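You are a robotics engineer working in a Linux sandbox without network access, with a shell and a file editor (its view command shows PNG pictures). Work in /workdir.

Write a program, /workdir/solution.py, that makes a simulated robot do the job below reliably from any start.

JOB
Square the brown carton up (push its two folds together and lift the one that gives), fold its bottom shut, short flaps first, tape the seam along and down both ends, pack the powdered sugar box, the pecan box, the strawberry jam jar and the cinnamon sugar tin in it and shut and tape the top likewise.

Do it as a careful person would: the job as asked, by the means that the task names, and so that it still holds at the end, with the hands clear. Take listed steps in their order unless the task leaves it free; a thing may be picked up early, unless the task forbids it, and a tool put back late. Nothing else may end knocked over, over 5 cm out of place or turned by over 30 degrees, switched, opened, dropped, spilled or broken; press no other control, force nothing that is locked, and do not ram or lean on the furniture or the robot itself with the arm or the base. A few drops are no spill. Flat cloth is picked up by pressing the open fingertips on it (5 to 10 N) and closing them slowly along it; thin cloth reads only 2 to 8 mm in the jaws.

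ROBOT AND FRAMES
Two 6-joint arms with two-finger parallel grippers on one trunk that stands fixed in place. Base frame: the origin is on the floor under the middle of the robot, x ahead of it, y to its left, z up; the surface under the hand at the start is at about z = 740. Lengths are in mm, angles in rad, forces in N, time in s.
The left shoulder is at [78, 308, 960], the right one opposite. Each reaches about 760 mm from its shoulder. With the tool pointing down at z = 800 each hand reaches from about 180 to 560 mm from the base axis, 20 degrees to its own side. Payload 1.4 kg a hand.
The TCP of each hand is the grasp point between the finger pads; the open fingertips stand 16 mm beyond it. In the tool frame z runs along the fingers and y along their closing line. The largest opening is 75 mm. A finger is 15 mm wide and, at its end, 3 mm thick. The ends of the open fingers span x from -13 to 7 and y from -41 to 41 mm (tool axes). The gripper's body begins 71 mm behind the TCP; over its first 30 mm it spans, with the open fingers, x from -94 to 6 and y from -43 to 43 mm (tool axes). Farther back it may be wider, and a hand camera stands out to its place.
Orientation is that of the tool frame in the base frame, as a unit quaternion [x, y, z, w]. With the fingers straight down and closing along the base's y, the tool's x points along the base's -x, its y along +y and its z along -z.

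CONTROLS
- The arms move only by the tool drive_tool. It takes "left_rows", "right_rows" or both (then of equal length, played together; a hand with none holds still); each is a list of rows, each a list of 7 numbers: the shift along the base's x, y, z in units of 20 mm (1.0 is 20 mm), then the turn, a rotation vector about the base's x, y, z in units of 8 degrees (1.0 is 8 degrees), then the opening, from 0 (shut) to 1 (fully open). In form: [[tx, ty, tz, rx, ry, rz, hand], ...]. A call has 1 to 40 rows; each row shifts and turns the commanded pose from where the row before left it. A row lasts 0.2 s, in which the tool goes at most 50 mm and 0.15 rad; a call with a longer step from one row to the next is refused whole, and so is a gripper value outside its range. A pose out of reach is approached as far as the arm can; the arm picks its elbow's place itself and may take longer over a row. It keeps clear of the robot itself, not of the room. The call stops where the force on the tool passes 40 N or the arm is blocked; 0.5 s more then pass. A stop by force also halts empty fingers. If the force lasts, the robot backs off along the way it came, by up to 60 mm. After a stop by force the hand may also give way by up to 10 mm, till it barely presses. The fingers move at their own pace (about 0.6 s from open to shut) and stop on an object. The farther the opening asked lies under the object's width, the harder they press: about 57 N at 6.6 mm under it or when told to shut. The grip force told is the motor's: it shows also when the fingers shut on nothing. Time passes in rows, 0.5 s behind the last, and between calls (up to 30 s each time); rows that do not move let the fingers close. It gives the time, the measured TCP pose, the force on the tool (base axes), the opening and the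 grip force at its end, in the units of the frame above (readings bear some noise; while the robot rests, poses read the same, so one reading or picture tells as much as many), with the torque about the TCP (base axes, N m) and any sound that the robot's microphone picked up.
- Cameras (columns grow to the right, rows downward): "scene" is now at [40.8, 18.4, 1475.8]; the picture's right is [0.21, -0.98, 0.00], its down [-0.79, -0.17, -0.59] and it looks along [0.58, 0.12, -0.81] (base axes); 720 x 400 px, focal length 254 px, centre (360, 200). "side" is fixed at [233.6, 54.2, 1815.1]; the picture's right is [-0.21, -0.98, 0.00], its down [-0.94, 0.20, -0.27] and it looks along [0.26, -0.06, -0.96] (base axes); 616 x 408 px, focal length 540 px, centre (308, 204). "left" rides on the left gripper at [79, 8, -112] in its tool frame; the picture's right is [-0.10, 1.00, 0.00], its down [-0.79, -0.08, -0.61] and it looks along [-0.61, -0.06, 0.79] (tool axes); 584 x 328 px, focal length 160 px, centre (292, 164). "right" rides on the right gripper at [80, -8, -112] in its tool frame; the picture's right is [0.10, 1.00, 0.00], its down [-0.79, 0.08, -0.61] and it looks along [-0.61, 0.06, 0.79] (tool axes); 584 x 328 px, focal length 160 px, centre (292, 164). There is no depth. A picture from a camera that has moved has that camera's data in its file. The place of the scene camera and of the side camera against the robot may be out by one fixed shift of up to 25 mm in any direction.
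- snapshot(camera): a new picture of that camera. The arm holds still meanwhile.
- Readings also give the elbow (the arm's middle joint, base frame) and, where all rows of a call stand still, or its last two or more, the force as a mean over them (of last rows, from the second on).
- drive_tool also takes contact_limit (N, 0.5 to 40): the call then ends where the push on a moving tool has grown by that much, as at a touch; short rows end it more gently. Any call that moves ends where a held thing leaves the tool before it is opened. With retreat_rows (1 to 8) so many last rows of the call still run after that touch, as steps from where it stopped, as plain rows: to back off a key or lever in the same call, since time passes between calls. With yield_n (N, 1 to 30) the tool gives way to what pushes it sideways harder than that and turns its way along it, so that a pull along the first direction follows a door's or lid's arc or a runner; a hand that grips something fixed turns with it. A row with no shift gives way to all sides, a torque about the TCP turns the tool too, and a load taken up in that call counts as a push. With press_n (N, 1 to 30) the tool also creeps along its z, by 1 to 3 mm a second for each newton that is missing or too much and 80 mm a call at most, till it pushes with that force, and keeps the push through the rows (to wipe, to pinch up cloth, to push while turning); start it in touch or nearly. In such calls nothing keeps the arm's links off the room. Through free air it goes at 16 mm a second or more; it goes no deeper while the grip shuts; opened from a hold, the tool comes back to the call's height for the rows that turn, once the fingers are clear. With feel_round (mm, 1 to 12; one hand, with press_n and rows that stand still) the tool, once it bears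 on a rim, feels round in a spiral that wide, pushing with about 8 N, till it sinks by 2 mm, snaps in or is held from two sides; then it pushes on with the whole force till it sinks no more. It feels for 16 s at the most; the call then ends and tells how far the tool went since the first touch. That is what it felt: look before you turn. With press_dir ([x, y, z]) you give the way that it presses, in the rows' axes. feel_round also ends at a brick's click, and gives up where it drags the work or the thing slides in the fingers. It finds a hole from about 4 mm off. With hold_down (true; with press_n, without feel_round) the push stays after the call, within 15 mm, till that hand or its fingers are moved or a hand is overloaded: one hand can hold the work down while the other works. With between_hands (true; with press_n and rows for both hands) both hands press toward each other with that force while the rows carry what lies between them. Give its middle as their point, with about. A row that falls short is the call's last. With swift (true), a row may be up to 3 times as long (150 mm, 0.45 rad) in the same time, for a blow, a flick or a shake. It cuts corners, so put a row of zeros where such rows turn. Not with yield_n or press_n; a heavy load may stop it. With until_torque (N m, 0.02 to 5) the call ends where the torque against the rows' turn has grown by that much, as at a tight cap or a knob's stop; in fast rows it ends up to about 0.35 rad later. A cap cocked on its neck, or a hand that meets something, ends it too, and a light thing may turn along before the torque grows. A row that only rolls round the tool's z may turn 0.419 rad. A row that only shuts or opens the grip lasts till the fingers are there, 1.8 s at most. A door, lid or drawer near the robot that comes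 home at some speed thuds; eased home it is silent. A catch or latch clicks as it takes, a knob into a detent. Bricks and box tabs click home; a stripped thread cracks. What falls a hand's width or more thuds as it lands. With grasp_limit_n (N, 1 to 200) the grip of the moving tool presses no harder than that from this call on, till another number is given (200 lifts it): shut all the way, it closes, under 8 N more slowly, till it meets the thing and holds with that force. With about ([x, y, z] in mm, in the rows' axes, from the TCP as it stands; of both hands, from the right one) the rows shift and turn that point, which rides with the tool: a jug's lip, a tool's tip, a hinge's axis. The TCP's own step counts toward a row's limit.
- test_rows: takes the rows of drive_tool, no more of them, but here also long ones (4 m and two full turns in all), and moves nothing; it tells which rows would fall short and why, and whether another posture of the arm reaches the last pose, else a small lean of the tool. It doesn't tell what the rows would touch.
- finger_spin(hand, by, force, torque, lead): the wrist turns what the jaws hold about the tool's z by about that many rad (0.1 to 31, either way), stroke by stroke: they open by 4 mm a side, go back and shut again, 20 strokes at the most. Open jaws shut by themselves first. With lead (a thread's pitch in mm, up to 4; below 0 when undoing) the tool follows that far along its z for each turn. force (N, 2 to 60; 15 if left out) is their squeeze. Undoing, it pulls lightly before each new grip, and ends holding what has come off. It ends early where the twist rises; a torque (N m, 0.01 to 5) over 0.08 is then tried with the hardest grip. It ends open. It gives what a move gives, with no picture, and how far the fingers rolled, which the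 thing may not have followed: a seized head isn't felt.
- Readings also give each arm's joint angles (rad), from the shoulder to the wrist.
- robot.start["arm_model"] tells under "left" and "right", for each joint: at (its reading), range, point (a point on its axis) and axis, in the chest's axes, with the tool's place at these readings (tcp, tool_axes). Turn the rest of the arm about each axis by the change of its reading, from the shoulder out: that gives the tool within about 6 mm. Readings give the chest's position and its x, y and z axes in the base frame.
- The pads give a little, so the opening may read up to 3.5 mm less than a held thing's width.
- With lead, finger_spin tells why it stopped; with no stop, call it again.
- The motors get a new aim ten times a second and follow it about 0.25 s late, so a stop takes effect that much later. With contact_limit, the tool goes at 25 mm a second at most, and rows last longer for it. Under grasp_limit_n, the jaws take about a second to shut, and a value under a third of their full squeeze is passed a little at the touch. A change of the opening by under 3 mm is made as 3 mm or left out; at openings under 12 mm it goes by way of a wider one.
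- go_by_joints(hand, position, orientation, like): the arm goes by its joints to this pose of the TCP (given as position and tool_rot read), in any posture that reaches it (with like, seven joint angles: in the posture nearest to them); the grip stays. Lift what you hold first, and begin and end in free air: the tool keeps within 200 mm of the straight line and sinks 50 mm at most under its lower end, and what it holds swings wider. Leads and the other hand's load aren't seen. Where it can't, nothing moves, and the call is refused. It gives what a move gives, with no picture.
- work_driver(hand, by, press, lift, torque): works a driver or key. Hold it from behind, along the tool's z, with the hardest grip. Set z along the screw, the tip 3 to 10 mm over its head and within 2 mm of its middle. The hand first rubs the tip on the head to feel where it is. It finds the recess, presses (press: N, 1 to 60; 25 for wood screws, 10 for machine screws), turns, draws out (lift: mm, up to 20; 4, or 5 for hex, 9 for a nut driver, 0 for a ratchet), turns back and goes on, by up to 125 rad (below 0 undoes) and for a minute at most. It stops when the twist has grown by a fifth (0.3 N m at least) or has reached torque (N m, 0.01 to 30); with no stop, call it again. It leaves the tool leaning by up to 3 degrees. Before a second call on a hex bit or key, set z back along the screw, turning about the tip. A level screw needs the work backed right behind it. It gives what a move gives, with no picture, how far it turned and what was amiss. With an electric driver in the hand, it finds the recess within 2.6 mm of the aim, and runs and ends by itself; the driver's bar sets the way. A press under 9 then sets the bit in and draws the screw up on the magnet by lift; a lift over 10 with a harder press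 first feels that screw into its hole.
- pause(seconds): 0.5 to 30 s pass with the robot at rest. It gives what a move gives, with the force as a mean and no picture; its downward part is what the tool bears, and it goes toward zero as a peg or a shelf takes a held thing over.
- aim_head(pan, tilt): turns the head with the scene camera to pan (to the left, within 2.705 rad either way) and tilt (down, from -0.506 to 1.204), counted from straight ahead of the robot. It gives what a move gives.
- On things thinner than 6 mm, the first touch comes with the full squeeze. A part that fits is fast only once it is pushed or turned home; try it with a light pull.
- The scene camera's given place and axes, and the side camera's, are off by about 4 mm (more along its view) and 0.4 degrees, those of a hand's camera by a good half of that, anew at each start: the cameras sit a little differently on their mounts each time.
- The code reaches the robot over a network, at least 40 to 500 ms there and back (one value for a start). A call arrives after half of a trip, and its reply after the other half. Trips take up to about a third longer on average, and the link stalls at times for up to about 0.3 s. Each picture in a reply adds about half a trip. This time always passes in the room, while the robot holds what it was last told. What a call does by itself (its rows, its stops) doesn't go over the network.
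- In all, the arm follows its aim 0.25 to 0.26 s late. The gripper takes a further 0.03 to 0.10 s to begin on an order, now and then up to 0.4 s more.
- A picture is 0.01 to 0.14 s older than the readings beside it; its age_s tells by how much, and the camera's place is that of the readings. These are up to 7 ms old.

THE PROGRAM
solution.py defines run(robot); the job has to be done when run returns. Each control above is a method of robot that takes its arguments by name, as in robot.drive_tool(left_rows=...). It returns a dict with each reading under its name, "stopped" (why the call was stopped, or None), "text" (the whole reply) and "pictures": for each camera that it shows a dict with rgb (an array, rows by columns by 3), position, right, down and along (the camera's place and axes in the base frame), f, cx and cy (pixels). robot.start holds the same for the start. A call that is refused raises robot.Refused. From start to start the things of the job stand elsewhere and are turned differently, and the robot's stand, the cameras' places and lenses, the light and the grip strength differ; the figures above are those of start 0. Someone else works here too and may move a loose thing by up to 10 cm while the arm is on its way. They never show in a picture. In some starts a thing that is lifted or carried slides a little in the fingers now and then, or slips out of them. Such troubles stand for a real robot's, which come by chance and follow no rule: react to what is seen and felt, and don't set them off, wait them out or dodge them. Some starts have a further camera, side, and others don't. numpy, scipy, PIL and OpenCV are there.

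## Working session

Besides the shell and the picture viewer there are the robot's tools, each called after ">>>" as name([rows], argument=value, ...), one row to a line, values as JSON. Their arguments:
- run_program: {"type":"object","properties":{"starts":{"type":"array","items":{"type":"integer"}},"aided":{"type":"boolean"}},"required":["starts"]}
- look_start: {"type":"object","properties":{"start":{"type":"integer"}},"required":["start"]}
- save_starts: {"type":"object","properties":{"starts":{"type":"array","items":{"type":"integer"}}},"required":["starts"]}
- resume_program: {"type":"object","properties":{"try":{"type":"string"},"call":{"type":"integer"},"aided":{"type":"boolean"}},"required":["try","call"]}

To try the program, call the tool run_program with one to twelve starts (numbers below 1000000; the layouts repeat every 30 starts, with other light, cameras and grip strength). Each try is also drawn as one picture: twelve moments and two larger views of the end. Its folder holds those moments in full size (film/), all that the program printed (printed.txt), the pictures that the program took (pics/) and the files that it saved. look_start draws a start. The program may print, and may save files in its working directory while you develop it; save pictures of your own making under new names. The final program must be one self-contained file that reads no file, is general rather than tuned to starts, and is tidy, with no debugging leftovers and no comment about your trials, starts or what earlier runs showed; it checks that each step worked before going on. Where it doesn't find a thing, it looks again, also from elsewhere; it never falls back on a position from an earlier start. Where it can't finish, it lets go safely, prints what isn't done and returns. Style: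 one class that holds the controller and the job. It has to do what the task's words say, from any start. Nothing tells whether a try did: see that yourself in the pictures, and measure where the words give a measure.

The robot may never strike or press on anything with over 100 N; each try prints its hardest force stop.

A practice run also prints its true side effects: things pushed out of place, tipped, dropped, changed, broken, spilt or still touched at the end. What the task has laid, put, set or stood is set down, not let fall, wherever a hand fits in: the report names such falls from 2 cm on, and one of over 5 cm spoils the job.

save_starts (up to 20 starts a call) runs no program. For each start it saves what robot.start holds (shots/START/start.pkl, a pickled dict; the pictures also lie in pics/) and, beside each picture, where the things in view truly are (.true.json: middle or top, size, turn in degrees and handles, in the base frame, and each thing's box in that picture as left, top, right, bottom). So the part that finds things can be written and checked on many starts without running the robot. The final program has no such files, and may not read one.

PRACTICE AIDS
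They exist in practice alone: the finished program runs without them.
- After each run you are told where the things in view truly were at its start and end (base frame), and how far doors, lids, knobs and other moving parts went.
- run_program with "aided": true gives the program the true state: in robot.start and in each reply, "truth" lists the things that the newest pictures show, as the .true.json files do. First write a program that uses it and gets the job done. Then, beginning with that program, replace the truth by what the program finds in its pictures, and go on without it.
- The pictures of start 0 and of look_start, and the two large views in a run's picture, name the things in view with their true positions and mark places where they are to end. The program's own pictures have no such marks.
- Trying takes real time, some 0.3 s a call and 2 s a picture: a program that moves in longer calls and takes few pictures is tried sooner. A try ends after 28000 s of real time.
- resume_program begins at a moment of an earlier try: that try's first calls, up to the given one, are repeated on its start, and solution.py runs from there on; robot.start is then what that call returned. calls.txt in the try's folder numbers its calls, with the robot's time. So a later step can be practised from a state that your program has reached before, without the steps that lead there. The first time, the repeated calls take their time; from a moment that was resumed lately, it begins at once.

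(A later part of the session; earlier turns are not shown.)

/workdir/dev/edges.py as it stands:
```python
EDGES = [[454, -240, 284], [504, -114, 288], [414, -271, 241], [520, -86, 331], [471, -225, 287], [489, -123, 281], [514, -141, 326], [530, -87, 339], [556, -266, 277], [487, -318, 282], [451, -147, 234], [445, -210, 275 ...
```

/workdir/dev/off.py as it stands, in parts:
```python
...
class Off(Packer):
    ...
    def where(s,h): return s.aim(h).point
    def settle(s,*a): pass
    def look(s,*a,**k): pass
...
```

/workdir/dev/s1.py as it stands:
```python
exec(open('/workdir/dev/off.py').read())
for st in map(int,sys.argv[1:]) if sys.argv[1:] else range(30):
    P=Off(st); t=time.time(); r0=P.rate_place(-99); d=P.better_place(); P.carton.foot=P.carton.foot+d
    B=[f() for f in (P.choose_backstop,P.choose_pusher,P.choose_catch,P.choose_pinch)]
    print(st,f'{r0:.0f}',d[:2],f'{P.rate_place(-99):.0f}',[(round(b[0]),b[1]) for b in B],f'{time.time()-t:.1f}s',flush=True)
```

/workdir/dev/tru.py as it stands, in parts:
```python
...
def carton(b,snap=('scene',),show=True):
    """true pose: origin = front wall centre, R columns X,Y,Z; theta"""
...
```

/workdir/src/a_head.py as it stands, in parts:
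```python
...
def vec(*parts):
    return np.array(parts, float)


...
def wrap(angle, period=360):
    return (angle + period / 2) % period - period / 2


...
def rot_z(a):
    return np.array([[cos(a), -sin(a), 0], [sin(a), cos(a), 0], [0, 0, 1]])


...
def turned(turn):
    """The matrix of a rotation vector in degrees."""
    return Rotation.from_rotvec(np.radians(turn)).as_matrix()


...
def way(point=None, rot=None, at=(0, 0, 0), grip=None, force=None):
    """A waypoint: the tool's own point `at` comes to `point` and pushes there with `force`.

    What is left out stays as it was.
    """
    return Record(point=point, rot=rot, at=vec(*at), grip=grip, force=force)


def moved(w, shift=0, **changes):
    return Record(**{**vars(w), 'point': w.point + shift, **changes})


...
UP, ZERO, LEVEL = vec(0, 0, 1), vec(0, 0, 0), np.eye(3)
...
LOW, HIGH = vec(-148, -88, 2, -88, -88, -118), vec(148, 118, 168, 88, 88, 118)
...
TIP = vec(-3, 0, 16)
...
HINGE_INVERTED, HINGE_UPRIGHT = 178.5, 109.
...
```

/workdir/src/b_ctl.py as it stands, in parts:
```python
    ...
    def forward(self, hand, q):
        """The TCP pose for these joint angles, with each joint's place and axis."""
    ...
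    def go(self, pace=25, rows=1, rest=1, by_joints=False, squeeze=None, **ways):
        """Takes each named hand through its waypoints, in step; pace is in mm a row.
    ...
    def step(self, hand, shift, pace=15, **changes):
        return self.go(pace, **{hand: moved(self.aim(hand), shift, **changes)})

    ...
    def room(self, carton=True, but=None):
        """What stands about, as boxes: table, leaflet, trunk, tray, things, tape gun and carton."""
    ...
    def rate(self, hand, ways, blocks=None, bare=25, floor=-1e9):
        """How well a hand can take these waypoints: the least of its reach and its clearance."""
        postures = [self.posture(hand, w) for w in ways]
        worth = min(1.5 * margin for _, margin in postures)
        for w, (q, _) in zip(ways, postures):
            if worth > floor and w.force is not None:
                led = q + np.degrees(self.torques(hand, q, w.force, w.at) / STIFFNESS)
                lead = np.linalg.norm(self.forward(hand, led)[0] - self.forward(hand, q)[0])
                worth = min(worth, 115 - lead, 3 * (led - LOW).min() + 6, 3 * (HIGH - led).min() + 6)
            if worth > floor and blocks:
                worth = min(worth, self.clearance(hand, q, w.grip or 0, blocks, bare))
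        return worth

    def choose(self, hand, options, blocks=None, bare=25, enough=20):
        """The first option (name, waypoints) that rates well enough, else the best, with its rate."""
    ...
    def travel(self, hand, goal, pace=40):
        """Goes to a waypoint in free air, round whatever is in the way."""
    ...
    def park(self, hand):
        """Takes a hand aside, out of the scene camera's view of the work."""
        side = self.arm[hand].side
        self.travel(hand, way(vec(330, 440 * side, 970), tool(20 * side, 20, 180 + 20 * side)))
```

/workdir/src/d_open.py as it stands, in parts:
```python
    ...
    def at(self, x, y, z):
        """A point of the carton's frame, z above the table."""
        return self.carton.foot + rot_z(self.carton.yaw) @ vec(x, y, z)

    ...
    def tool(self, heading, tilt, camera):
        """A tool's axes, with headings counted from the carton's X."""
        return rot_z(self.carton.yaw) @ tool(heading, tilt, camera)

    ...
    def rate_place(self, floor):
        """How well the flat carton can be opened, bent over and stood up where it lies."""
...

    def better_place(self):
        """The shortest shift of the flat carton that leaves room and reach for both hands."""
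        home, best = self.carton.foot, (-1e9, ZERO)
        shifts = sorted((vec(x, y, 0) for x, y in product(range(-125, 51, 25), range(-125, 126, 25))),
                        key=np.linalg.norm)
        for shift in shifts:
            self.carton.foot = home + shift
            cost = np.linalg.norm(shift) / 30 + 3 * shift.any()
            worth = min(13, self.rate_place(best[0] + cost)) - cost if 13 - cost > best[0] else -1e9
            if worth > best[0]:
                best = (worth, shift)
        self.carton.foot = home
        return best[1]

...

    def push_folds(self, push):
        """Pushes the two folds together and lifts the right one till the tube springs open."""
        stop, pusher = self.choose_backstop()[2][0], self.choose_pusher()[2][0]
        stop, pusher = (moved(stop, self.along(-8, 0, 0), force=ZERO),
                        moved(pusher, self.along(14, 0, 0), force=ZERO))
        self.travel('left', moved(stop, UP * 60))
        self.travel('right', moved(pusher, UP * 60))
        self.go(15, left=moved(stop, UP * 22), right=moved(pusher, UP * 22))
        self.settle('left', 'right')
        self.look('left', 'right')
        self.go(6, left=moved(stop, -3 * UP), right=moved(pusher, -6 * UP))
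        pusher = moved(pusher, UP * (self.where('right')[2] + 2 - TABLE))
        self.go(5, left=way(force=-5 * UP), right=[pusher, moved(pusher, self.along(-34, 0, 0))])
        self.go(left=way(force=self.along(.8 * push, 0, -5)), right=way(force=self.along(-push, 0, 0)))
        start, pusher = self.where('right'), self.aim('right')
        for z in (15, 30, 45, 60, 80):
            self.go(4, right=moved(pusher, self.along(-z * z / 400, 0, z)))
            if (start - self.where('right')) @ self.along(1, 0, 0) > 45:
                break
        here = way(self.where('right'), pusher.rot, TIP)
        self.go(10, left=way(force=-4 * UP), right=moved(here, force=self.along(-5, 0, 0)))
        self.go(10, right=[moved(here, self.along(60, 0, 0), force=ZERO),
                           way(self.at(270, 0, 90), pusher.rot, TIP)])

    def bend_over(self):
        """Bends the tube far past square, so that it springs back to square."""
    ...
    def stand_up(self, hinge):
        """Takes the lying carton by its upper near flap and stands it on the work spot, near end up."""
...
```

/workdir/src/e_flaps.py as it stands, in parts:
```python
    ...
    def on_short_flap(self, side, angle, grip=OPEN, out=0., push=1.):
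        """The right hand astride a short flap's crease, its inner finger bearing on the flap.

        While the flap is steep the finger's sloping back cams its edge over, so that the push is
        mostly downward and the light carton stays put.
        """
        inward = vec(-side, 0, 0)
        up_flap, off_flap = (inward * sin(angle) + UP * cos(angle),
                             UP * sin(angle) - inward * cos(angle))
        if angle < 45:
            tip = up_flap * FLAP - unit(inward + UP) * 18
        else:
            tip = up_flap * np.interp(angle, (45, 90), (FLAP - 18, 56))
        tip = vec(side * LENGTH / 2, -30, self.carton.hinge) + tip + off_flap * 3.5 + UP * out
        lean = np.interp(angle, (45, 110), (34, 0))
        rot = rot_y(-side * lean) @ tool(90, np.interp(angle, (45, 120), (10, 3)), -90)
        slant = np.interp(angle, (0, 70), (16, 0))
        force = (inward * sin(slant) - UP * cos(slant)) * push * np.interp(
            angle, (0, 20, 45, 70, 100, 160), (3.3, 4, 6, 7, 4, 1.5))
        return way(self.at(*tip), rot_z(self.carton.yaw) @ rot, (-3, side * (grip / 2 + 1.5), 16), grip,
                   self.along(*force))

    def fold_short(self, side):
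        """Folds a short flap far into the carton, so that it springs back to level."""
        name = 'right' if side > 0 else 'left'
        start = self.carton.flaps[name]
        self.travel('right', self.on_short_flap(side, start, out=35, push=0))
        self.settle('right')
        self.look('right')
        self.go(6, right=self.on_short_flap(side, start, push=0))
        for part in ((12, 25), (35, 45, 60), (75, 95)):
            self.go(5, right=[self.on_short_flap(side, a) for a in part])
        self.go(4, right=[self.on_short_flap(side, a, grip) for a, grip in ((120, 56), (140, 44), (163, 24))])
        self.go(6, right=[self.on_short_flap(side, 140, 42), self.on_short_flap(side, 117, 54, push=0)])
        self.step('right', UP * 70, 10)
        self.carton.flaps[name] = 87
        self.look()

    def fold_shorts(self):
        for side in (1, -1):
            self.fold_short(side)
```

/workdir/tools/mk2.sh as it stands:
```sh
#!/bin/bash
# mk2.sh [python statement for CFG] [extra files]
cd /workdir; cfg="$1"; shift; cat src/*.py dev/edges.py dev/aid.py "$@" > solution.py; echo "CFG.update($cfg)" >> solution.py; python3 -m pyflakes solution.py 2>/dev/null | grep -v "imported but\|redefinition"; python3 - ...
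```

```bash
cd /workdir; grep -H "blocked" runs/*/printed.txt | sed 's/runs.//; s/_start.*txt//' | cut -c1-260 | head -20; cut -c1-190 runs/018_start0/printed.txt | tail -24;  cut -c1-190 runs/019_start0/printed.txt | head -16
```

```text
014:#8 pr l t18 p [ 455.  -194.5  769. ] e [-0.7 -0.2 -0.4] dq [0. 0. 0. 0. 0. 0.] F [-0.9  1.2  2.9] w 0.0 stopped in row 4 (left hand): the arm was blocked; the commanded pose is now the measured one
015:#8 pr l t18 p [ 456.2 -193.6  768.6] e [-0.1 -0.3  0.6] dq [0. 0. 0. 0. 0. 0.] F [0.3 1.4 2.4] w 0.0 stopped in row 4 (left hand): the arm was blocked; the commanded pose is now the measured one
018:#16 f35 l t27 p [ 479.  -120.   757.6] e [-0.1  0.1 -0. ] dq [0. 0. 0. 0. 0. 0.] F [0.5 5.1 3.5] w 0.0 stopped in row 4 (right hand): the arm was blocked (hand on something outside); the commanded pose is now the measured one
018:#16 f35 r t27 p [ 403.5 -457.6  756.3] e [ 0.3 -0.2 -0. ] dq [0. 0. 0. 0. 0. 0.] F [ 0.1 -3.  -0.7] w 0.0 stopped in row 4 (right hand): the arm was blocked (hand on something outside); the commanded pose is now the measured one
031:#24 pr r t55 p [ 491.7 -349.1  954.5] e [ 0.2  0.1 -0. ] dq [0. 0. 0. 0. 0. 0.] F [0.3 0.4 0.7] w 21.8 stopped in row 9 (right hand): the arm was blocked; the commanded pose is now the measured one
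040:#111 pr l t220 p [ 399.4 -143.9 1005.6] e [ 0.2 -0.2  0.7] dq [0. 0. 0. 0. 0. 0.] F [0.2 0.6 0.4] w 44.7 stopped in row 5 (left hand): the arm was blocked (hand on something outside); the commanded pose is now the measured one
040:#121 a l t230 p [ 427.2 -191.8 1007.1] e [0.4 0.1 0.1] dq [0. 0. 0. 0. 0. 0.] F [-0.5 -0.7  0.9] w 44.7 stopped in row 8 (left hand): the arm was blocked (hand on something outside); the commanded pose is now the measured one
055:#220 sw l t347 p [ 429.1 -195.7  941.2] e [ 0.2  0.1 -0.6] dq [0. 0. 0. 0. 0. 0.] F [ 1.4 -1.2  0.2] w 0.0 stopped in row 3 (left hand): the arm was blocked; the commanded pose is now the measured one
055:#220 sw r t347 p [ 432.  -279.6  960.9] e [-0.2  0.6 -0.2] dq [0. 0. 0. 0. 0. 0.] F [ 1.1  0.3 -0.7] w 49.9 stopped in row 3 (left hand): the arm was blocked; the commanded pose is now the measured one
055:#229 press l t356 p [ 450.9 -191.7  941.5] e [ 0.4  0.2 -0. ] dq [0. 0. 0. 0. 0. 0.] F [-0.6  1.8  2.4] w 0.0 stopped in row 5 (left hand): the arm was blocked (hand on something outside); the commanded pose is now the measured one
055:#229 press r t356 p [ 425.5 -274.1  936.5] e [-0.   0.2  0.2] dq [0. 0. 0. 0. 0. 0.] F [-1.5 -1.3  3. ] w 49.9 stopped in row 5 (left hand): the arm was blocked (hand on something outside); the commanded pose is now the measured one
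#11 f6 l t20 p [ 473.2 -121.6  755.1] e [ 0.9 -3.4  6.5] dq [-0.  -0.2 -0.6  0.2 -0.8 -0.4] F [-8.6 10.1  8.9] w 0.0 
#11 f6 r t20 p [ 403.5 -460.   756.2] e [-1.5 -4.3 -0.7] dq [ 0.2  0.2  0.1 -0.2 -2.3  0.6] F [ 4.9 -8.   0.3] w 0.0 
   ~  C ([456.0, -223.0, 742.0], -101.0, 0) I [407.0, -213.0, 814.0] bB=0 fB=0 lB=0 bT=0 fT=0 lT=0 bw=178 lw=2
#12 f12 l t21 p [ 473.5 -123.7  756.2] e [ 1.2 -5.6  7.6] dq [-0.1 -0.2 -0.6 -0.4 -0.7 -0.6] F [-3.2 11.4  8. ] w 0.0 
#12 f12 r t21 p [ 403.4 -457.6  755.9] e [-1.6 -1.9 -1.1] dq [ 0.4  0.2  0.1 -0.  -2.   0.9] F [  3.5 -14.6   0.6] w 0.0 
   ~  C ([456.0, -222.0, 742.0], -101.0, 0) I [407.0, -213.0, 814.0] bB=0 fB=0 lB=0 bT=0 fT=0 lT=0 bw=178 lw=2
#13 f18 l t23 p [ 473.4 -125.   757.1] e [ 1.1 -6.9  8.4] dq [-0.3 -0.2 -0.7 -0.5 -0.8 -0.7] F [-4.8 17.4  8.3] w 0.0 
#13 f18 r t23 p [ 403.5 -455.2  755.8] e [-1.4  0.4 -1.2] dq [ 0.5  0.2  0.2 -0.  -1.6  1. ] F [  1.6 -18.4   0.3] w 0.0 
   ~  C ([456.0, -222.0, 742.0], -101.0, 0) I [407.0, -213.0, 814.0] bB=0 fB=0 lB=0 bT=0 fT=0 lT=0 bw=178 lw=2
#14 f24 l t24 p [ 473.2 -126.5  758. ] e [ 1.  -8.4  9.3] dq [-0.4 -0.2 -0.7 -0.9 -0.8 -0.7] F [ 3.5 16.8  8.8] w 0.0 
#14 f24 r t24 p [ 404.  -452.7  755.8] e [-0.9  2.9 -1.3] dq [ 0.8  0.2  0.1  0.1 -1.4  1.2] F [ -0.7 -23.2  -0.7] w 0.0 
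   ~  C ([456.0, -222.0, 742.0], -101.0, 0) I [407.0, -212.0, 814.0] bB=0 fB=0 lB=0 bT=0 fT=0 lT=0 bw=178 lw=2
#15 f30 l t26 p [ 473.1 -127.5  758.9] e [ 0.9 -9.5 10.2] dq [-0.5 -0.3 -0.7 -1.  -0.9 -0.8] F [ 5.6 21.3  7.4] w 0.0 
#15 f30 r t26 p [ 404.4 -450.4  755.5] e [-0.4  5.2 -1.6] dq [ 0.9  0.3  0.1  0.2 -0.8  1.3] F [ -0.3 -28.8   1. ] w 0.0 
   ~  C ([456.0, -221.0, 742.0], -101.0, 0) I [408.0, -211.0, 813.0] bB=0 fB=0 lB=0 bT=0 fT=0 lT=0 bw=178 lw=2
#16 f35 l t27 p [ 479.  -120.   757.6] e [-0.1  0.1 -0. ] dq [0. 0. 0. 0. 0. 0.] F [0.5 5.1 3.5] w 0.0 stopped in row 4 (right hand): the arm was blocked (hand on something outside); the com
#16 f35 r t27 p [ 403.5 -457.6  756.3] e [ 0.3 -0.2 -0. ] dq [0. 0. 0. 0. 0. 0.] F [ 0.1 -3.  -0.7] w 0.0 stopped in row 4 (right hand): the arm was blocked (hand on something outside); the 
   ~  C ([457.0, -220.0, 742.0], -101.0, 0) I [409.0, -210.0, 814.0] bB=0 fB=0 lB=0 bT=0 fT=0 lT=0 bw=178 lw=2
#19 z6 r t29 p [ 403.7 -458.5  759.3] e [-1.3 -2.8 -3.6] dq [ 0.2  0.7 -0.2 -0.2 -1.8  0.4] F [-1.3 -0.3 -3.6] w 0.0 
   ~  C ([457.0, -220.0, 742.0], -101.0, 0) I [409.0, -210.0, 814.0] bB=0 fB=0 lB=0 rB=-0 bT=0 fT=0 lT=0 bw=178 lw=2
#20 z12 r t30 p [ 401.4 -457.9  760.2] e [-3.6 -2.2 -8.7] dq [ 0.1  1.4  0.  -0.6 -1.8  0.2] F [ 0.  -1.7 -4.2] w 0.0 
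   ~  C ([457.0, -220.0, 743.0], -102.0, 0) I [408.0, -209.0, 814.0] bB=0 fB=0 lB=0 rB=-0 bT=0 fT=0 lT=0 bw=178 lw=2
#21 z20 r t31 p [ 399.3 -457.4  765.8] e [ -5.7  -1.7 -11.1] dq [ 0.1  1.7  0.2 -0.5 -1.6  0.2] F [-0.5 -2.3 -4.9] w 0.0 
   ~  C ([456.0, -220.0, 744.0], -102.0, 1) I [408.0, -208.0, 816.0] bB=0 fB=0 lB=0 rB=-0 bT=0 fT=0 lT=0 bw=178 lw=2
#15 f r t26 p [ 404.8 -448.7  755.6] e [-0.   6.9 -1.5] dq [ 0.9  0.3  0.2  0.2 -0.3  1.6] F [ -0.5 -27.1   1.9] w 0.0 
#16 z8 r t27 p [ 398.5 -437.3  758.9] e [-6.4 18.1 -6.2] dq [1.2 1.  0.2 1.8 1.6 2.7] F [ -5.3 -24.5  -2.8] w 0.0 
   ~  C ([461.0, -209.0, 743.0], -104.0, 1) I [414.0, -197.0, 815.0] bB=0 fB=0.1 lB=0 bT=0 fT=0.5 lT=-0 bw=178 lw=2
#17 z14 r t28 p [ 396.2 -436.3  763. ] e [-8.7 18.8 -8.1] dq [1.2 1.5 0.2 2.1 1.6 3. ] F [ -6.5 -23.3  -3.7] w 0.0 
   ~  C ([461.0, -208.0, 744.0], -105.0, 1) I [414.0, -195.0, 816.0] bB=0 fB=0.1 lB=0 bT=0 fT=0.5 lT=-0 bw=178 lw=2
#18 z20 r t29 p [ 394.2 -434.9  770.9] e [-10.8  19.7  -6.2] dq [1.1 1.2 0.4 2.6 1.7 3.3] F [ -6.4 -24.2  -2.1] w 0.0 
   ~  C ([460.0, -208.0, 746.0], -105.0, 2) I [414.0, -193.0, 818.0] bB=0 fB=0.1 lB=0 bT=0 fT=0.5 lT=-0 bw=178 lw=2
#21 z30 r t31 p [ 393.3 -433.2  781.8] e [-12.   20.2  -5.3] dq [1.1 1.1 0.3 3.  1.7 3.4] F [ -6.  -23.1  -1.9] w 0.0 
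   ~  C ([460.0, -208.0, 749.0], -105.0, 4) I [414.0, -190.0, 821.0] bB=0 fB=0.1 lB=0 rB=-0 bT=0 fT=0.5 lT=-0 bw=178 lw=2
#22 z45 r t33 p [ 394.  -429.9  800.4] e [-11.9  20.7  -1.7] dq [1.2 0.8 0.1 3.7 1.7 3.5] F [ -7.5 -24.   -0.7] w 0.0 
   ~  C ([461.0, -206.0, 755.0], -105.0, 7) I [415.0, -184.0, 826.0] bB=0 fB=0.1 lB=0 rB=-0 bT=0 fT=0.5 lT=-0 bw=178 lw=2
#23 z60 r t34 p [ 400.  -412.   831.9] e [-6.7 34.8 14.8] dq [ 2.4 -1.  -1.3  6.6  4.4  3.5] F [ -5.2 -18.5   5.9] w 0.0 
   ~  C ([461.0, -208.0, 742.0], -105.0, 0) I [413.0, -195.0, 813.0] bB=0 fB=0.1 lB=0 rB=-0 bT=-0 fT=0.8 lT=-0.1 bw=144.7 lw=35.3
```

```bash
cd /workdir; python3 - <<'E'
p='src/b_ctl.py'; s=open(p).read()
s=s.replace("""                lead = np.linalg.norm(self.forward(hand, led)[0] - self.forward(hand, q)[0])
                worth = min(worth, 115 - lead, 3 * (led - LOW).min() + 6, 3 * (HIGH - led).min() + 6)
""","""                worth = min(worth, 3 * (led - LOW).min() + 6, 3 * (HIGH - led).min() + 6)
""")
open(p,'w').write(s)
E
python3 dev/s1.py
```

```text
0 12 [0. 0.] 12 [(17, None), (21, None), (12, 8), (20, (30, -35, 5))] 0.0s
1 -9 [-50. -25.] 14 [(16, None), (62, None), (54, 0), (14, (38, -35, 14))] 0.1s
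2 9 [0. 0.] 9 [(9, None), (30, None), (14, 16), (24, (30, -35, 5))] 0.1s
3 9 [0. 0.] 9 [(9, None), (22, None), (31, 24), (18, (30, -35, 14))] 0.2s
4 -22 [-25.  25.] -2 [(9, None), (30, None), (10, 32), (8, (22, -35, 5))] 0.7s
5 6 [-25. -50.] 14 [(16, None), (60, None), (39, 0), (14, (22, -35, 5))] 0.1s
6 -32 [-50.   0.] 9 [(27, None), (20, None), (9, 32), (12, (22, -35, 5))] 0.4s
7 4 [ 25. -50.] 13 [(13, None), (21, None), (15, 16), (17, (30, -35, 5))] 0.2s
8 -57 [-75. -25.] 16 [(16, None), (29, None), (30, 16), (35, (30, -35, 5))] 0.1s
9 -5 [-50.   0.] 9 [(9, None), (56, None), (26, 8), (31, (30, -35, 5))] 0.2s
10 5 [-25.   0.] 13 [(16, None), (66, None), (42, 0), (13, (22, -35, 14))] 0.1s
11 11 [0. 0.] 11 [(24, None), (28, None), (11, 16), (18, (30, -35, 5))] 0.0s
12 -2 [-100.    0.] 7 [(12, None), (28, None), (18, 24), (7, (22, -55, 5))] 0.4s
13 -3 [  0. -75.] 13 [(27, None), (65, None), (22, 0), (13, (30, -35, 14))] 0.3s
14 1 [  0. -75.] 15 [(23, None), (46, None), (47, 0), (15, (30, -35, 14))] 0.1s
15 -5 [-50. -50.] 12 [(12, None), (40, None), (14, 16), (16, (30, -35, 5))] 0.4s
16 6 [  0. -50.] 12 [(27, None), (40, None), (17, 16), (12, (22, -35, 14))] 0.2s
17 -74 [-50. 100.] 14 [(27, None), (27, None), (14, 32), (15, (22, -35, 5))] 0.6s
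18 7 [  0. -25.] 17 [(17, None), (29, None), (22, 24), (33, (30, -35, 5))] 0.1s
19 -5 [-25. -25.] 15 [(16, None), (63, None), (50, 0), (15, (30, -35, 5))] 0.1s
20 -61 [-25. 125.] -15 [(4, None), (27, None), (19, 32), (10, (22, -35, 5))] 1.2s
21 -23 [0. 0.] -23 [(24, None), (-7, None), (-23, 32), (-12, (22, -35, 5))] 1.0s
22 11 [0. 0.] 11 [(11, None), (36, None), (18, 16), (24, (30, -35, 5))] 0.1s
23 -11 [-100. -125.] 16 [(16, None), (43, None), (18, 24), (36, (30, -35, 5))] 0.3s
24 -1 [-50. -75.] 12 [(13, None), (23, None), (12, 32), (14, (22, -35, 5))] 0.5s
25 -10 [ 0. 25.] 7 [(16, None), (12, None), (20, 32), (7, (22, -35, 5))] 0.5s
26 -5 [0. 0.] -5 [(-5, None), (43, None), (39, 0), (19, (30, -35, 5))] 0.2s
27 2 [-50. -25.] 16 [(16, None), (56, None), (27, 0), (24, (30, -35, 5))] 0.1s
28 -6 [25. 25.] 6 [(7, None), (19, None), (6, 32), (12, (22, -35, 5))] 0.5s
29 9 [-25.   0.] 14 [(27, None), (23, None), (22, 32), (14, (30, -35, 5))] 0.0s
```

```bash
cd /workdir; python3 - <<'E'
p='src/d_open.py'; s=open(p).read()
a=s.index("    def better_place(self):"); b=s.index("    def push_folds(self")
s=s[:a]+'''    def choose_press(self, hand, x, shift, turn):
        """Fingertips over the flat carton, on it, and on it once it is shifted and turned."""
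        spot, heading = self.at(x, -25, 6), -45 if hand == 'left' else 10
        end = self.carton.foot + shift + rot_z(turn) @ (spot - self.carton.foot)
        options = ((None, [way(p, tool(heading, tilt, heading + 180), TIP, 0)
                           for p in (spot + UP * 40, spot, end)]) for tilt in range(0, 49, 8))
        return self.choose(hand, options, self.room(carton=False)[1:], enough=12)

    def better_place(self):
        """The least shift and turn of the flat carton that leaves room and reach for both hands."""
        home, best = self.carton, (-1e9, ZERO, 0)
        turns = {0, *(wrap(yaw - home.yaw) for yaw in (-100, -88) if abs(yaw - home.yaw) > 10)}
        moves = [(math.hypot(x, y) / 50 + abs(turn) / 12 + 2 * any((x, y, turn)), vec(x, y, 0), turn)
                 for x, y, turn in product(range(-125, 51, 25), range(-125, 126, 25), turns)]
        for cost, shift, turn in sorted(moves, key=lambda move: move[0]):
            if 14 - cost <= best[0]:
                break
            if turn and self.choose_press('left', -55, shift, turn)[0] < 8:
                continue
            self.carton = Record(**{**vars(home), 'foot': home.foot + shift, 'yaw': home.yaw + turn})
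            worth = min(14, self.rate_place(best[0] + cost)) - cost
            self.carton = home
            if worth > best[0]:
                best = (worth, shift, turn)
        return best[1:]

    def slide_flat(self):
        """Slides the flat carton, under the fingertips, to where both hands can work on it."""
        for _ in range(3):
            shift, turn = self.better_place()
            if not shift.any() and not turn:
                return
            presses, ways = {'left': -55, 'right': 150} if turn else {'right': 30}, {}
            for hand, x in presses.items():
                above, start, end = self.choose_press(hand, x, shift, turn)[2]
                self.travel(hand, above)
                press, slide = -5.5 * UP, end.point - start.point
                pull = press + 2.8 * slide / max(10, np.linalg.norm(slide))
                ways[hand] = [start, way(force=press), way(force=pull), end, way(force=press)]
            self.settle(*presses)
            self.go(8, **ways)
            lifts = {hand: way(self.where(hand), at=TIP, force=ZERO) for hand in presses}
            self.go(10, **{hand: [moved(w, UP * 8), moved(w, UP * 50)] for hand, w in lifts.items()})
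            for hand in presses:
                self.park(hand)
            self.look()

'''+s[b:]
open(p,'w').write(s)
p='dev/s1.py'; s=open(p).read()
s=s.replace("d=P.better_place(); P.carton.foot=P.carton.foot+d","d,tn=P.better_place(); P.carton.foot=P.carton.foot+d; P.carton.yaw+=tn").replace("d[:2],","d[:2],round(tn),")
open(p,'w').write(s)
E
python3 dev/s1.py | cut -c1-120; cat > dev/s2.py <<'E'
exec(open('/workdir/dev/off.py').read())
for st in map(int,sys.argv[1:]):
    P=Off(st,len(sys.argv)==2); print('==',st); d,tn=P.better_place(); P.carton.foot=P.carton.foot+d; P.carton.yaw+=tn
    P.push_folds(28); P.carton.shear=35; P.bend_over(); P.carton.shear=88; P.park('right'); P.stand_up(HINGE_INVERTED); P.fold_shorts()
E
python3 dev/s2.py 0
```

```text
0 12 [0. 0.] 0 12 [(17, None), (21, None), (12, 8), (20, (30, -35, 5))] 0.0s
1 -9 [-50. -25.] 0 14 [(16, None), (62, None), (54, 0), (14, (38, -35, 14))] 0.1s
2 9 [  0. -25.] 0 18 [(18, None), (29, None), (23, 24), (23, (30, -35, 5))] 0.1s
3 9 [-25. -25.] 0 15 [(24, None), (16, None), (15, 16), (20, (30, -35, 14))] 0.1s
4 -22 [-25. -50.] -14 14 [(14, None), (17, None), (24, 32), (17, (30, -35, 5))] 0.9s
5 6 [-25. -50.] 0 14 [(16, None), (60, None), (39, 0), (14, (22, -35, 5))] 0.1s
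6 -32 [  0. -50.] -19 17 [(17, None), (26, None), (20, 24), (23, (30, -35, 5))] 0.6s
7 4 [  0. -75.] 0 16 [(16, None), (16, None), (18, 16), (18, (30, -35, 5))] 0.3s
8 -57 [-75. -25.] 0 16 [(16, None), (29, None), (30, 16), (35, (30, -35, 5))] 0.1s
9 -5 [-50.   0.] 0 9 [(9, None), (56, None), (26, 8), (31, (30, -35, 5))] 1.3s
10 5 [-25. -25.] 0 14 [(19, None), (65, None), (34, 0), (14, (30, -35, 14))] 0.1s
11 11 [25.  0.] 0 15 [(20, None), (15, None), (25, 24), (21, (30, -35, 5))] 0.1s
12 -2 [-125.    0.] -12 11 [(11, None), (45, None), (13, 8), (11, (22, -35, 5))] 1.1s
13 -3 [ 25. -75.] 0 18 [(27, None), (60, None), (20, 0), (18, (30, -35, 14))] 0.3s
14 1 [  0. -75.] 0 15 [(23, None), (46, None), (47, 0), (15, (30, -35, 14))] 0.1s
15 -5 [   0. -100.] 0 17 [(17, None), (17, None), (29, 32), (34, (30, -35, 5))] 0.4s
16 6 [   0. -100.] 0 14 [(27, None), (37, None), (19, 24), (14, (22, -35, 5))] 0.4s
17 -74 [ 0. 25.] -14 14 [(27, None), (17, None), (14, 32), (36, (30, -35, 5))] 0.5s
18 7 [  0. -25.] 0 17 [(17, None), (29, None), (22, 24), (33, (30, -35, 5))] 0.1s
19 -5 [-25. -25.] 0 15 [(16, None), (63, None), (50, 0), (15, (30, -35, 5))] 0.1s
20 -61 [-125.  -75.] -32 11 [(13, None), (55, None), (16, 24), (11, (22, -35, 5))] 2.8s
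21 -23 [0. 0.] -25 16 [(16, None), (44, None), (22, 16), (20, (22, -35, 14))] 0.8s
22 11 [-25.   0.] 0 16 [(16, None), (43, None), (20, 16), (21, (30, -35, 5))] 0.1s
23 -11 [-100. -125.] 0 16 [(16, None), (43, None), (18, 24), (36, (30, -35, 5))] 0.5s
24 -1 [-50. -75.] 0 12 [(13, None), (23, None), (12, 32), (14, (22, -35, 5))] 0.6s
25 -10 [ 0. 25.] -15 17 [(20, None), (27, None), (20, 16), (21, (30, -35, 5))] 0.5s
26 -5 [-50.   0.] 34 15 [(15, None), (15, None), (22, 32), (30, (30, -35, 5))] 0.9s
27 2 [-50. -25.] 0 16 [(16, None), (56, None), (27, 0), (24, (30, -35, 5))] 0.2s
28 -6 [-50.   0.] -17 11 [(16, None), (47, None), (20, 24), (12, (22, -55, 5))] 1.4s
29 9 [ 0. 25.] 0 17 [(24, None), (18, None), (19, 32), (17, (30, -35, 5))] 0.1s
== 0
   push_folds:5T n19 l ik 26 room 38;
   push_folds:6T n5 r ik 45 carton 47;
   push_folds:7 n3 l ik 26 room 32; r ik 46 room 30;
   push_folds:10 n5 l ik 27 room 12; r ik 48 room 11;
   push_folds:12 n9 l ik 27 room 12; r ik 48 room 12;
   push_folds:13 n12 l ik 27 room 12; r ik 50 room 25;
   push_folds:16 n4 r ik 50 room 29;
   push_folds:16 n4 r ik 50 room 44;
   push_folds:16 n4 r ik 49 room 53;
   push_folds:16 n4 r ik 48 room 64;
   push_folds:16 n6 r ik 47 room 75;
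   push_folds:20 n10 l ik 27 room 12; r ik 47 room 88;
   push_folds:21 n8 r ik 42 room 68;
   bend_over:3T n9 r ik 10 carton 13;
   bend_over:8 n26 r ik 13 room 38;
   bend_over:10 n17 l ik 27 room 12;
   bend_over:12 n18 r ik 52  99;
   bend_over:13 n23 r ik 35  99;
   park:3T n7 r ik 38 carton 38;
   stand_up:3T n32 l ik 24 carton 2;
   stand_up:7 n7 l ik 20 room 54;
   stand_up:8 n4 l ik 20 room 67;
   stand_up:16 n33 l ik 22 room 30;
   stand_up:17 n6 l ik 28 room 90;
   stand_up:18 n4 l ik 36 room 90;
   stand_up:21 n6 l ik 37 carton 28;
   park:3T n19 l ik 42 carton 30;
   fold_short:4T n11 r ik 39 carton 21;
   fold_short:7 n6 r ik 40 carton 25;
   fold_short:9 n7 r ik 47 carton 23;
   fold_short:9 n9 r ik 50 carton 20;
   fold_short:9 n10 r ik 36 carton 21;
   fold_short:10 n17 r ik 31 carton 5;
   fold_short:11 n7 r ik 30 carton 7;
   fold_short:12 n7 r ik 6 carton 14;
   fold_short:4T n8 r ik -0 carton -13;
   fold_short:7 n6 r ik 2 carton 25;
   fold_short:9 n7 r ik 7 carton 23;
   fold_short:9 n9 r ik 7 carton 20;
   fold_short:9 n10 r ik 16 carton 21;
   fold_short:10 n17 r ik 34 carton 5;
   fold_short:11 n7 r ik 41 carton 7;
   fold_short:12 n7 r ik 18 carton 14;
```

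```bash
cd /workdir; python3 - <<'E'
p='src/e_flaps.py'; s=open(p).read()
s=s.replace("np.interp(angle, (45, 120), (10, 3))","np.interp(angle, (45, 130), (14 - 7 * side, 3))")
s=s.replace("""        self.step('right', UP * 70, 10)
""","""        self.go(12, right=[self.on_short_flap(side, 80, 54, 35, 0), self.on_short_flap(side, 45, 54, 55, 0)])
""")
open(p,'w').write(s)
E
python3 dev/s2.py 0 | tail -15; tools/mk2.sh ""
```

```text
   fold_short:7 n6 r ik 37 carton 26;
   fold_short:9 n7 r ik 44 carton 26;
   fold_short:9 n9 r ik 47 carton 23;
   fold_short:9 n10 r ik 35 carton 21;
   fold_short:10 n17 r ik 32 carton 5;
   fold_short:11 n7 r ik 31 carton 7;
   fold_short:12 n12 r ik 29 carton 15;
   fold_short:4T n15 r ik 22 carton 21;
   fold_short:7 n6 r ik 24 carton 17;
   fold_short:9 n7 r ik 29 carton 15;
   fold_short:9 n9 r ik 29 carton 9;
   fold_short:9 n10 r ik 32 carton 10;
   fold_short:10 n17 r ik 42 carton 5;
   fold_short:11 n7 r ik 46 carton 7;
   fold_short:12 n12 r ik 10 carton 18;
```

>>> run_program(starts=[0,4,23], aided=true)

```text
start 0: the program ran to its end; ended at 108 s after 68 calls; force stops 0; side effects: gc tray was pushed out of place; picture: runs/070_start0/film.png
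truly, at the start (base frame, mm): brown carton middle [454.0, -240.0, 742.0], turned -102.0 degrees; powdered sugar box middle [575.0, 171.0, 762.0], turned -152.0 degrees; brown carton inside top [405.0, -230.0, 813.0], turned -102.0 degrees; pecan box middle [491.0, 125.0, 760.0], turned -152.0 degrees; strawberry jam jar middle [622.0, 85.0, 766.0], turned -152.0 degrees; cinnamon sugar tin middle [538.0, 39.0, 764.0], turned -152.0 degrees; brown carton front bottom flap middle [364.0, -221.0, 742.0], turned to 0.0 degrees (shut 90.0, open 0.0); brown carton left bottom flap middle [374.0, -193.0, 748.0], turned to 0.0 degrees (shut 90.0, open 0.0); brown carton back bottom flap middle [335.0, -358.0, 751.0], turned to 0.0 degrees (shut 90.0, open 0.0); brown carton left wall middle [460.0, -211.0, 748.0], turned to 2.0 degrees (shut 90.0, open 0.0); brown carton back wall middle [424.0, -377.0, 751.0], turned to 178.0 degrees (shut 90.0, open 0.0); brown carton left top flap middle [545.0, -229.0, 748.0], turned to 0.0 degrees (shut 90.0, open 0.0); brown carton front top flap middle [543.0, -260.0, 742.0], turned to 0.0 degrees (shut 90.0, open 0.0); yellow napkin middle [486.0, 499.0, 764.0], its own corners [[453.0, 529.0, 741.0], [474.0, 381.0, 745.0], [515.0, 525.0, 799.0], [494.0, 623.0, 729.0]], 22% lying open; brown carton back top flap middle [514.0, -396.0, 751.0], turned to 0.0 degrees (shut 90.0, open 0.0); red tape gun middle [509.0, -581.0, 769.0], turned 13.0 degrees
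truly, at the end (base frame, mm): brown carton middle [480.0, -219.0, 742.0], turned -113.0 degrees; powdered sugar box middle [601.0, 256.0, 762.0], turned -140.0 degrees; brown carton inside top [435.0, -199.0, 813.0], turned -113.0 degrees; pecan box middle [527.0, 195.0, 760.0], turned -140.0 degrees; strawberry jam jar middle [663.0, 181.0, 766.0], turned -141.0 degrees; cinnamon sugar tin middle [589.0, 121.0, 764.0], turned -141.0 degrees; brown carton left wall middle [492.0, -191.0, 748.0], turned to 2.0 degrees (shut 90.0, open 0.0); brown carton left top flap middle [572.0, -226.0, 748.0], turned to 0.2 degrees (shut 90.0, open 0.0); brown carton left bottom flap middle [412.0, -156.0, 749.0], turned to -0.7 degrees (shut 90.0, open 0.0); brown carton front top flap middle [564.0, -255.0, 742.0], turned to 0.2 degrees (shut 90.0, open 0.0); brown carton right wall middle [413.0, -375.0, 744.0], turned to 2.0 degrees (shut 90.0, open 0.0); brown carton front bottom flap middle [396.0, -182.0, 742.0], turned to 0.8 degrees (shut 90.0, open 0.0); brown carton back wall middle [425.0, -347.0, 751.0], turned to 178.0 degrees (shut 90.0, open 0.0); brown carton right bottom flap middle [333.0, -340.0, 744.0], turned to -0.1 degrees (shut 90.0, open 0.0); brown carton back top flap middle [509.0, -383.0, 750.0], turned to 0.4 degrees (shut 90.0, open 0.0); brown carton back bottom flap middle [341.0, -311.0, 751.0], turned to -0.3 degrees (shut 90.0, open 0.0)
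truly, parts that move: brown carton front bottom flap turns from 90 (shut) to 0 (open) degrees: 0 at the start, 0 to 5.3 on the way, 0.8 at the end; brown carton left bottom flap turns from 90 (shut) to 0 (open) degrees: 0 at the start, -4.6 to 0.1 on the way, -0.7 at the end; brown carton back bottom flap turns from 90 (shut) to 0 (open) degrees: 0 at the start, -1.2 to 0.3 on the way, -0.3 at the end; brown carton left wall turns from 90 (shut) to 0 (open) degrees: 2 at the start, 2 to 3 on the way, 2 at the end; brown carton back wall turns from 90 (shut) to 0 (open) degrees: 178 at the start, 177 to 178 on the way, 178 at the end; brown carton left top flap turns from 90 (shut) to 0 (open) degrees: 0 at the start, 0 to 0.2 on the way, 0.2 at the end; brown carton front top flap turns from 90 (shut) to 0 (open) degrees: 0 at the start, 0 to 0.4 on the way, 0.2 at the end; brown carton back top flap turns from 90 (shut) to 0 (open) degrees: 0 at the start, 0 to 0.4 on the way, 0.4 at the end
FAILED the flat carton does not open
0@0 1@8 2@8 end@68 real 68s | c 453,-283,6 yaw -113 th 2

start 4: the program ran to its end; ended at 151 s after 78 calls; force stops 0; side effects: gc tray was pushed out of place; brunch carton is still touched; picture: runs/070_start4/film.png
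truly, at the start (base frame, mm): brown carton middle [471.0, -225.0, 742.0], turned -74.0 degrees; powdered sugar box middle [432.0, 3.0, 762.0], turned -3.0 degrees; brown carton inside top [423.0, -239.0, 813.0], turned -74.0 degrees; pecan box middle [528.0, -2.0, 760.0], turned -3.0 degrees; strawberry jam jar middle [437.0, 101.0, 766.0], turned -3.0 degrees; cinnamon sugar tin middle [533.0, 96.0, 764.0], turned -3.0 degrees; yellow napkin middle [486.0, 449.0, 764.0], its own corners [[453.0, 479.0, 741.0], [474.0, 331.0, 745.0], [515.0, 475.0, 799.0], [494.0, 573.0, 729.0]], 22% lying open; brown carton left bottom flap middle [379.0, -220.0, 748.0], turned to 0.0 degrees (shut 90.0, open 0.0); brown carton front bottom flap middle [383.0, -250.0, 742.0], turned to 0.0 degrees (shut 90.0, open 0.0); brown carton back bottom flap middle [421.0, -385.0, 751.0], turned to 0.0 degrees (shut 90.0, open 0.0); brown carton left wall middle [463.0, -196.0, 748.0], turned to 2.0 degrees (shut 90.0, open 0.0); brown carton back wall middle [509.0, -360.0, 751.0], turned to 178.0 degrees (shut 90.0, open 0.0); brown carton left top flap middle [547.0, -172.0, 748.0], turned to 0.0 degrees (shut 90.0, open 0.0); brown carton front top flap middle [559.0, -200.0, 742.0], turned to 0.0 degrees (shut 90.0, open 0.0); brown carton back top flap middle [597.0, -335.0, 751.0], turned to 0.0 degrees (shut 90.0, open 0.0); toppings tray middle [483.0, 49.0, 746.0], turned -3.0 degrees
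truly, at the end (base frame, mm): brown carton middle [379.0, -58.0, 742.0], turned -87.0 degrees; powdered sugar box middle [434.0, 92.0, 762.0], turned 3.0 degrees; brown carton inside top [330.0, -61.0, 813.0], turned -87.0 degrees; pecan box middle [531.0, 92.0, 760.0], turned 2.0 degrees; strawberry jam jar middle [436.0, 180.0, 766.0], turned -1.0 degrees; cinnamon sugar tin middle [535.0, 172.0, 764.0], turned -4.0 degrees; brown carton left wall middle [378.0, -28.0, 748.0], turned to 2.0 degrees (shut 90.0, open 0.0); brown carton left bottom flap middle [290.0, -33.0, 748.0], turned to 0.1 degrees (shut 90.0, open 0.0); brown carton left top flap middle [465.0, -24.0, 748.0], turned to 0.3 degrees (shut 90.0, open 0.0); brown carton front bottom flap middle [288.0, -63.0, 742.0], turned to 0.1 degrees (shut 90.0, open 0.0); brown carton right wall middle [388.0, -228.0, 744.0], turned to 2.0 degrees (shut 90.0, open 0.0); brown carton front top flap middle [470.0, -54.0, 742.0], turned to 0.0 degrees (shut 90.0, open 0.0); toppings tray middle [484.0, 146.0, 746.0], turned 1.0 degrees; brown carton back wall middle [386.0, -198.0, 751.0], turned to 178.0 degrees (shut 90.0, open 0.0); brown carton right bottom flap middle [301.0, -233.0, 744.0], turned to -0.0 degrees (shut 90.0, open 0.0); brown carton back top flap middle [478.0, -193.0, 750.0], turned to 0.1 degrees (shut 90.0, open 0.0)
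truly, parts that move: brown carton left bottom flap turns from 90 (shut) to 0 (open) degrees: 0 at the start, 0 to 0.1 on the way, 0.1 at the end; brown carton front bottom flap turns from 90 (shut) to 0 (open) degrees: 0 at the start, 0 to 0.1 on the way, 0.1 at the end; brown carton back bottom flap turns from 90 (shut) to 0 (open) degrees: 0 at the start, 0 to 0.2 on the way, 0.2 at the end; brown carton left wall turns from 90 (shut) to 0 (open) degrees: 2 at the start, 2 to 2 on the way, 2 at the end; brown carton back wall turns from 90 (shut) to 0 (open) degrees: 178 at the start, 178 to 178 on the way, 178 at the end; brown carton left top flap turns from 90 (shut) to 0 (open) degrees: 0 at the start, 0 to 1 on the way, 0.3 at the end; brown carton front top flap turns from 90 (shut) to 0 (open) degrees: 0 at the start, -0.6 to 0.1 on the way, 0 at the end; brown carton back top flap turns from 90 (shut) to 0 (open) degrees: 0 at the start, -0.6 to 0.1 on the way, 0.1 at the end
FAILED the flat carton does not open
0@0 1@8 2@18 end@78 real 87s | c 383,-128,6 yaw -87 th 2

start 23: the program ran to its end; ended at 175 s after 94 calls; force stops 0; side effects: none; picture: runs/070_start23/film.png
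truly, at the start (base frame, mm): powdered sugar box middle [483.0, -59.0, 762.0], turned 90.0 degrees; brown carton inside top [460.0, -227.0, 813.0], turned -109.0 degrees; pecan box middle [483.0, 37.0, 760.0], turned 90.0 degrees; strawberry jam jar middle [385.0, -59.0, 766.0], turned 90.0 degrees; cinnamon sugar tin middle [385.0, 37.0, 764.0], turned 90.0 degrees; brown carton back bottom flap middle [376.0, -347.0, 751.0], turned to 0.0 degrees (shut 90.0, open 0.0); brown carton front bottom flap middle [421.0, -214.0, 742.0], turned to 0.0 degrees (shut 90.0, open 0.0); brown carton left bottom flap middle [434.0, -187.0, 748.0], turned to 0.0 degrees (shut 90.0, open 0.0); toppings tray middle [435.0, -11.0, 746.0], turned 90.0 degrees; brown carton back wall middle [463.0, -376.0, 751.0], turned to 178.0 degrees (shut 90.0, open 0.0); brown carton left wall middle [517.0, -215.0, 748.0], turned to 2.0 degrees (shut 90.0, open 0.0); brown carton left top flap middle [600.0, -243.0, 748.0], turned to 0.0 degrees (shut 90.0, open 0.0); brown carton back top flap middle [549.0, -405.0, 751.0], turned to 0.0 degrees (shut 90.0, open 0.0); brown carton front top flap middle [594.0, -272.0, 742.0], turned to 0.0 degrees (shut 90.0, open 0.0)
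truly, at the end (base frame, mm): brown carton middle [-5.0, -327.0, 42.0], turned -53.0 degrees; powdered sugar box middle [483.0, -59.0, 762.0], turned 90.0 degrees; pecan box middle [483.0, 37.0, 760.0], turned 90.0 degrees; strawberry jam jar middle [385.0, -59.0, 766.0], turned 90.0 degrees; cinnamon sugar tin middle [385.0, 37.0, 764.0], turned 90.0 degrees; toppings tray middle [435.0, -11.0, 746.0], turned 90.0 degrees; red tape gun middle [502.0, -630.0, 769.0], turned 8.0 degrees; filler base middle [515.0, -260.0, 394.0], turned -90.0 degrees; carton leaflet middle [796.0, -258.0, 873.0], turned -105.0 degrees
truly, parts that move: brown carton back bottom flap turns from 90 (shut) to 0 (open) degrees: 0 at the start, 0 to 0.3 on the way, 0.3 at the end; brown carton front bottom flap turns from 90 (shut) to 0 (open) degrees: 0 at the start, 0 to 0.3 on the way, 0.3 at the end; brown carton left bottom flap turns from 90 (shut) to 0 (open) degrees: 0 at the start, 0 to 0.1 on the way, 0.1 at the end; brown carton back wall turns from 90 (shut) to 0 (open) degrees: 178 at the start, 177.8 to 178 on the way, 178 at the end; brown carton left wall turns from 90 (shut) to 0 (open) degrees: 2 at the start, 2 to 2.2 on the way, 2 at the end; brown carton left top flap turns from 90 (shut) to 0 (open) degrees: 0 at the start, 0 to 0 on the way, 0 at the end; brown carton back top flap turns from 90 (shut) to 0 (open) degrees: 0 at the start, 0 to 0.2 on the way, 0.2 at the end; brown carton front top flap turns from 90 (shut) to 0 (open) degrees: 0 at the start, 0 to 0.1 on the way, 0.1 at the end
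FAILED the flat carton does not open
0@0 1@8 2@34 end@94 real 97s
```

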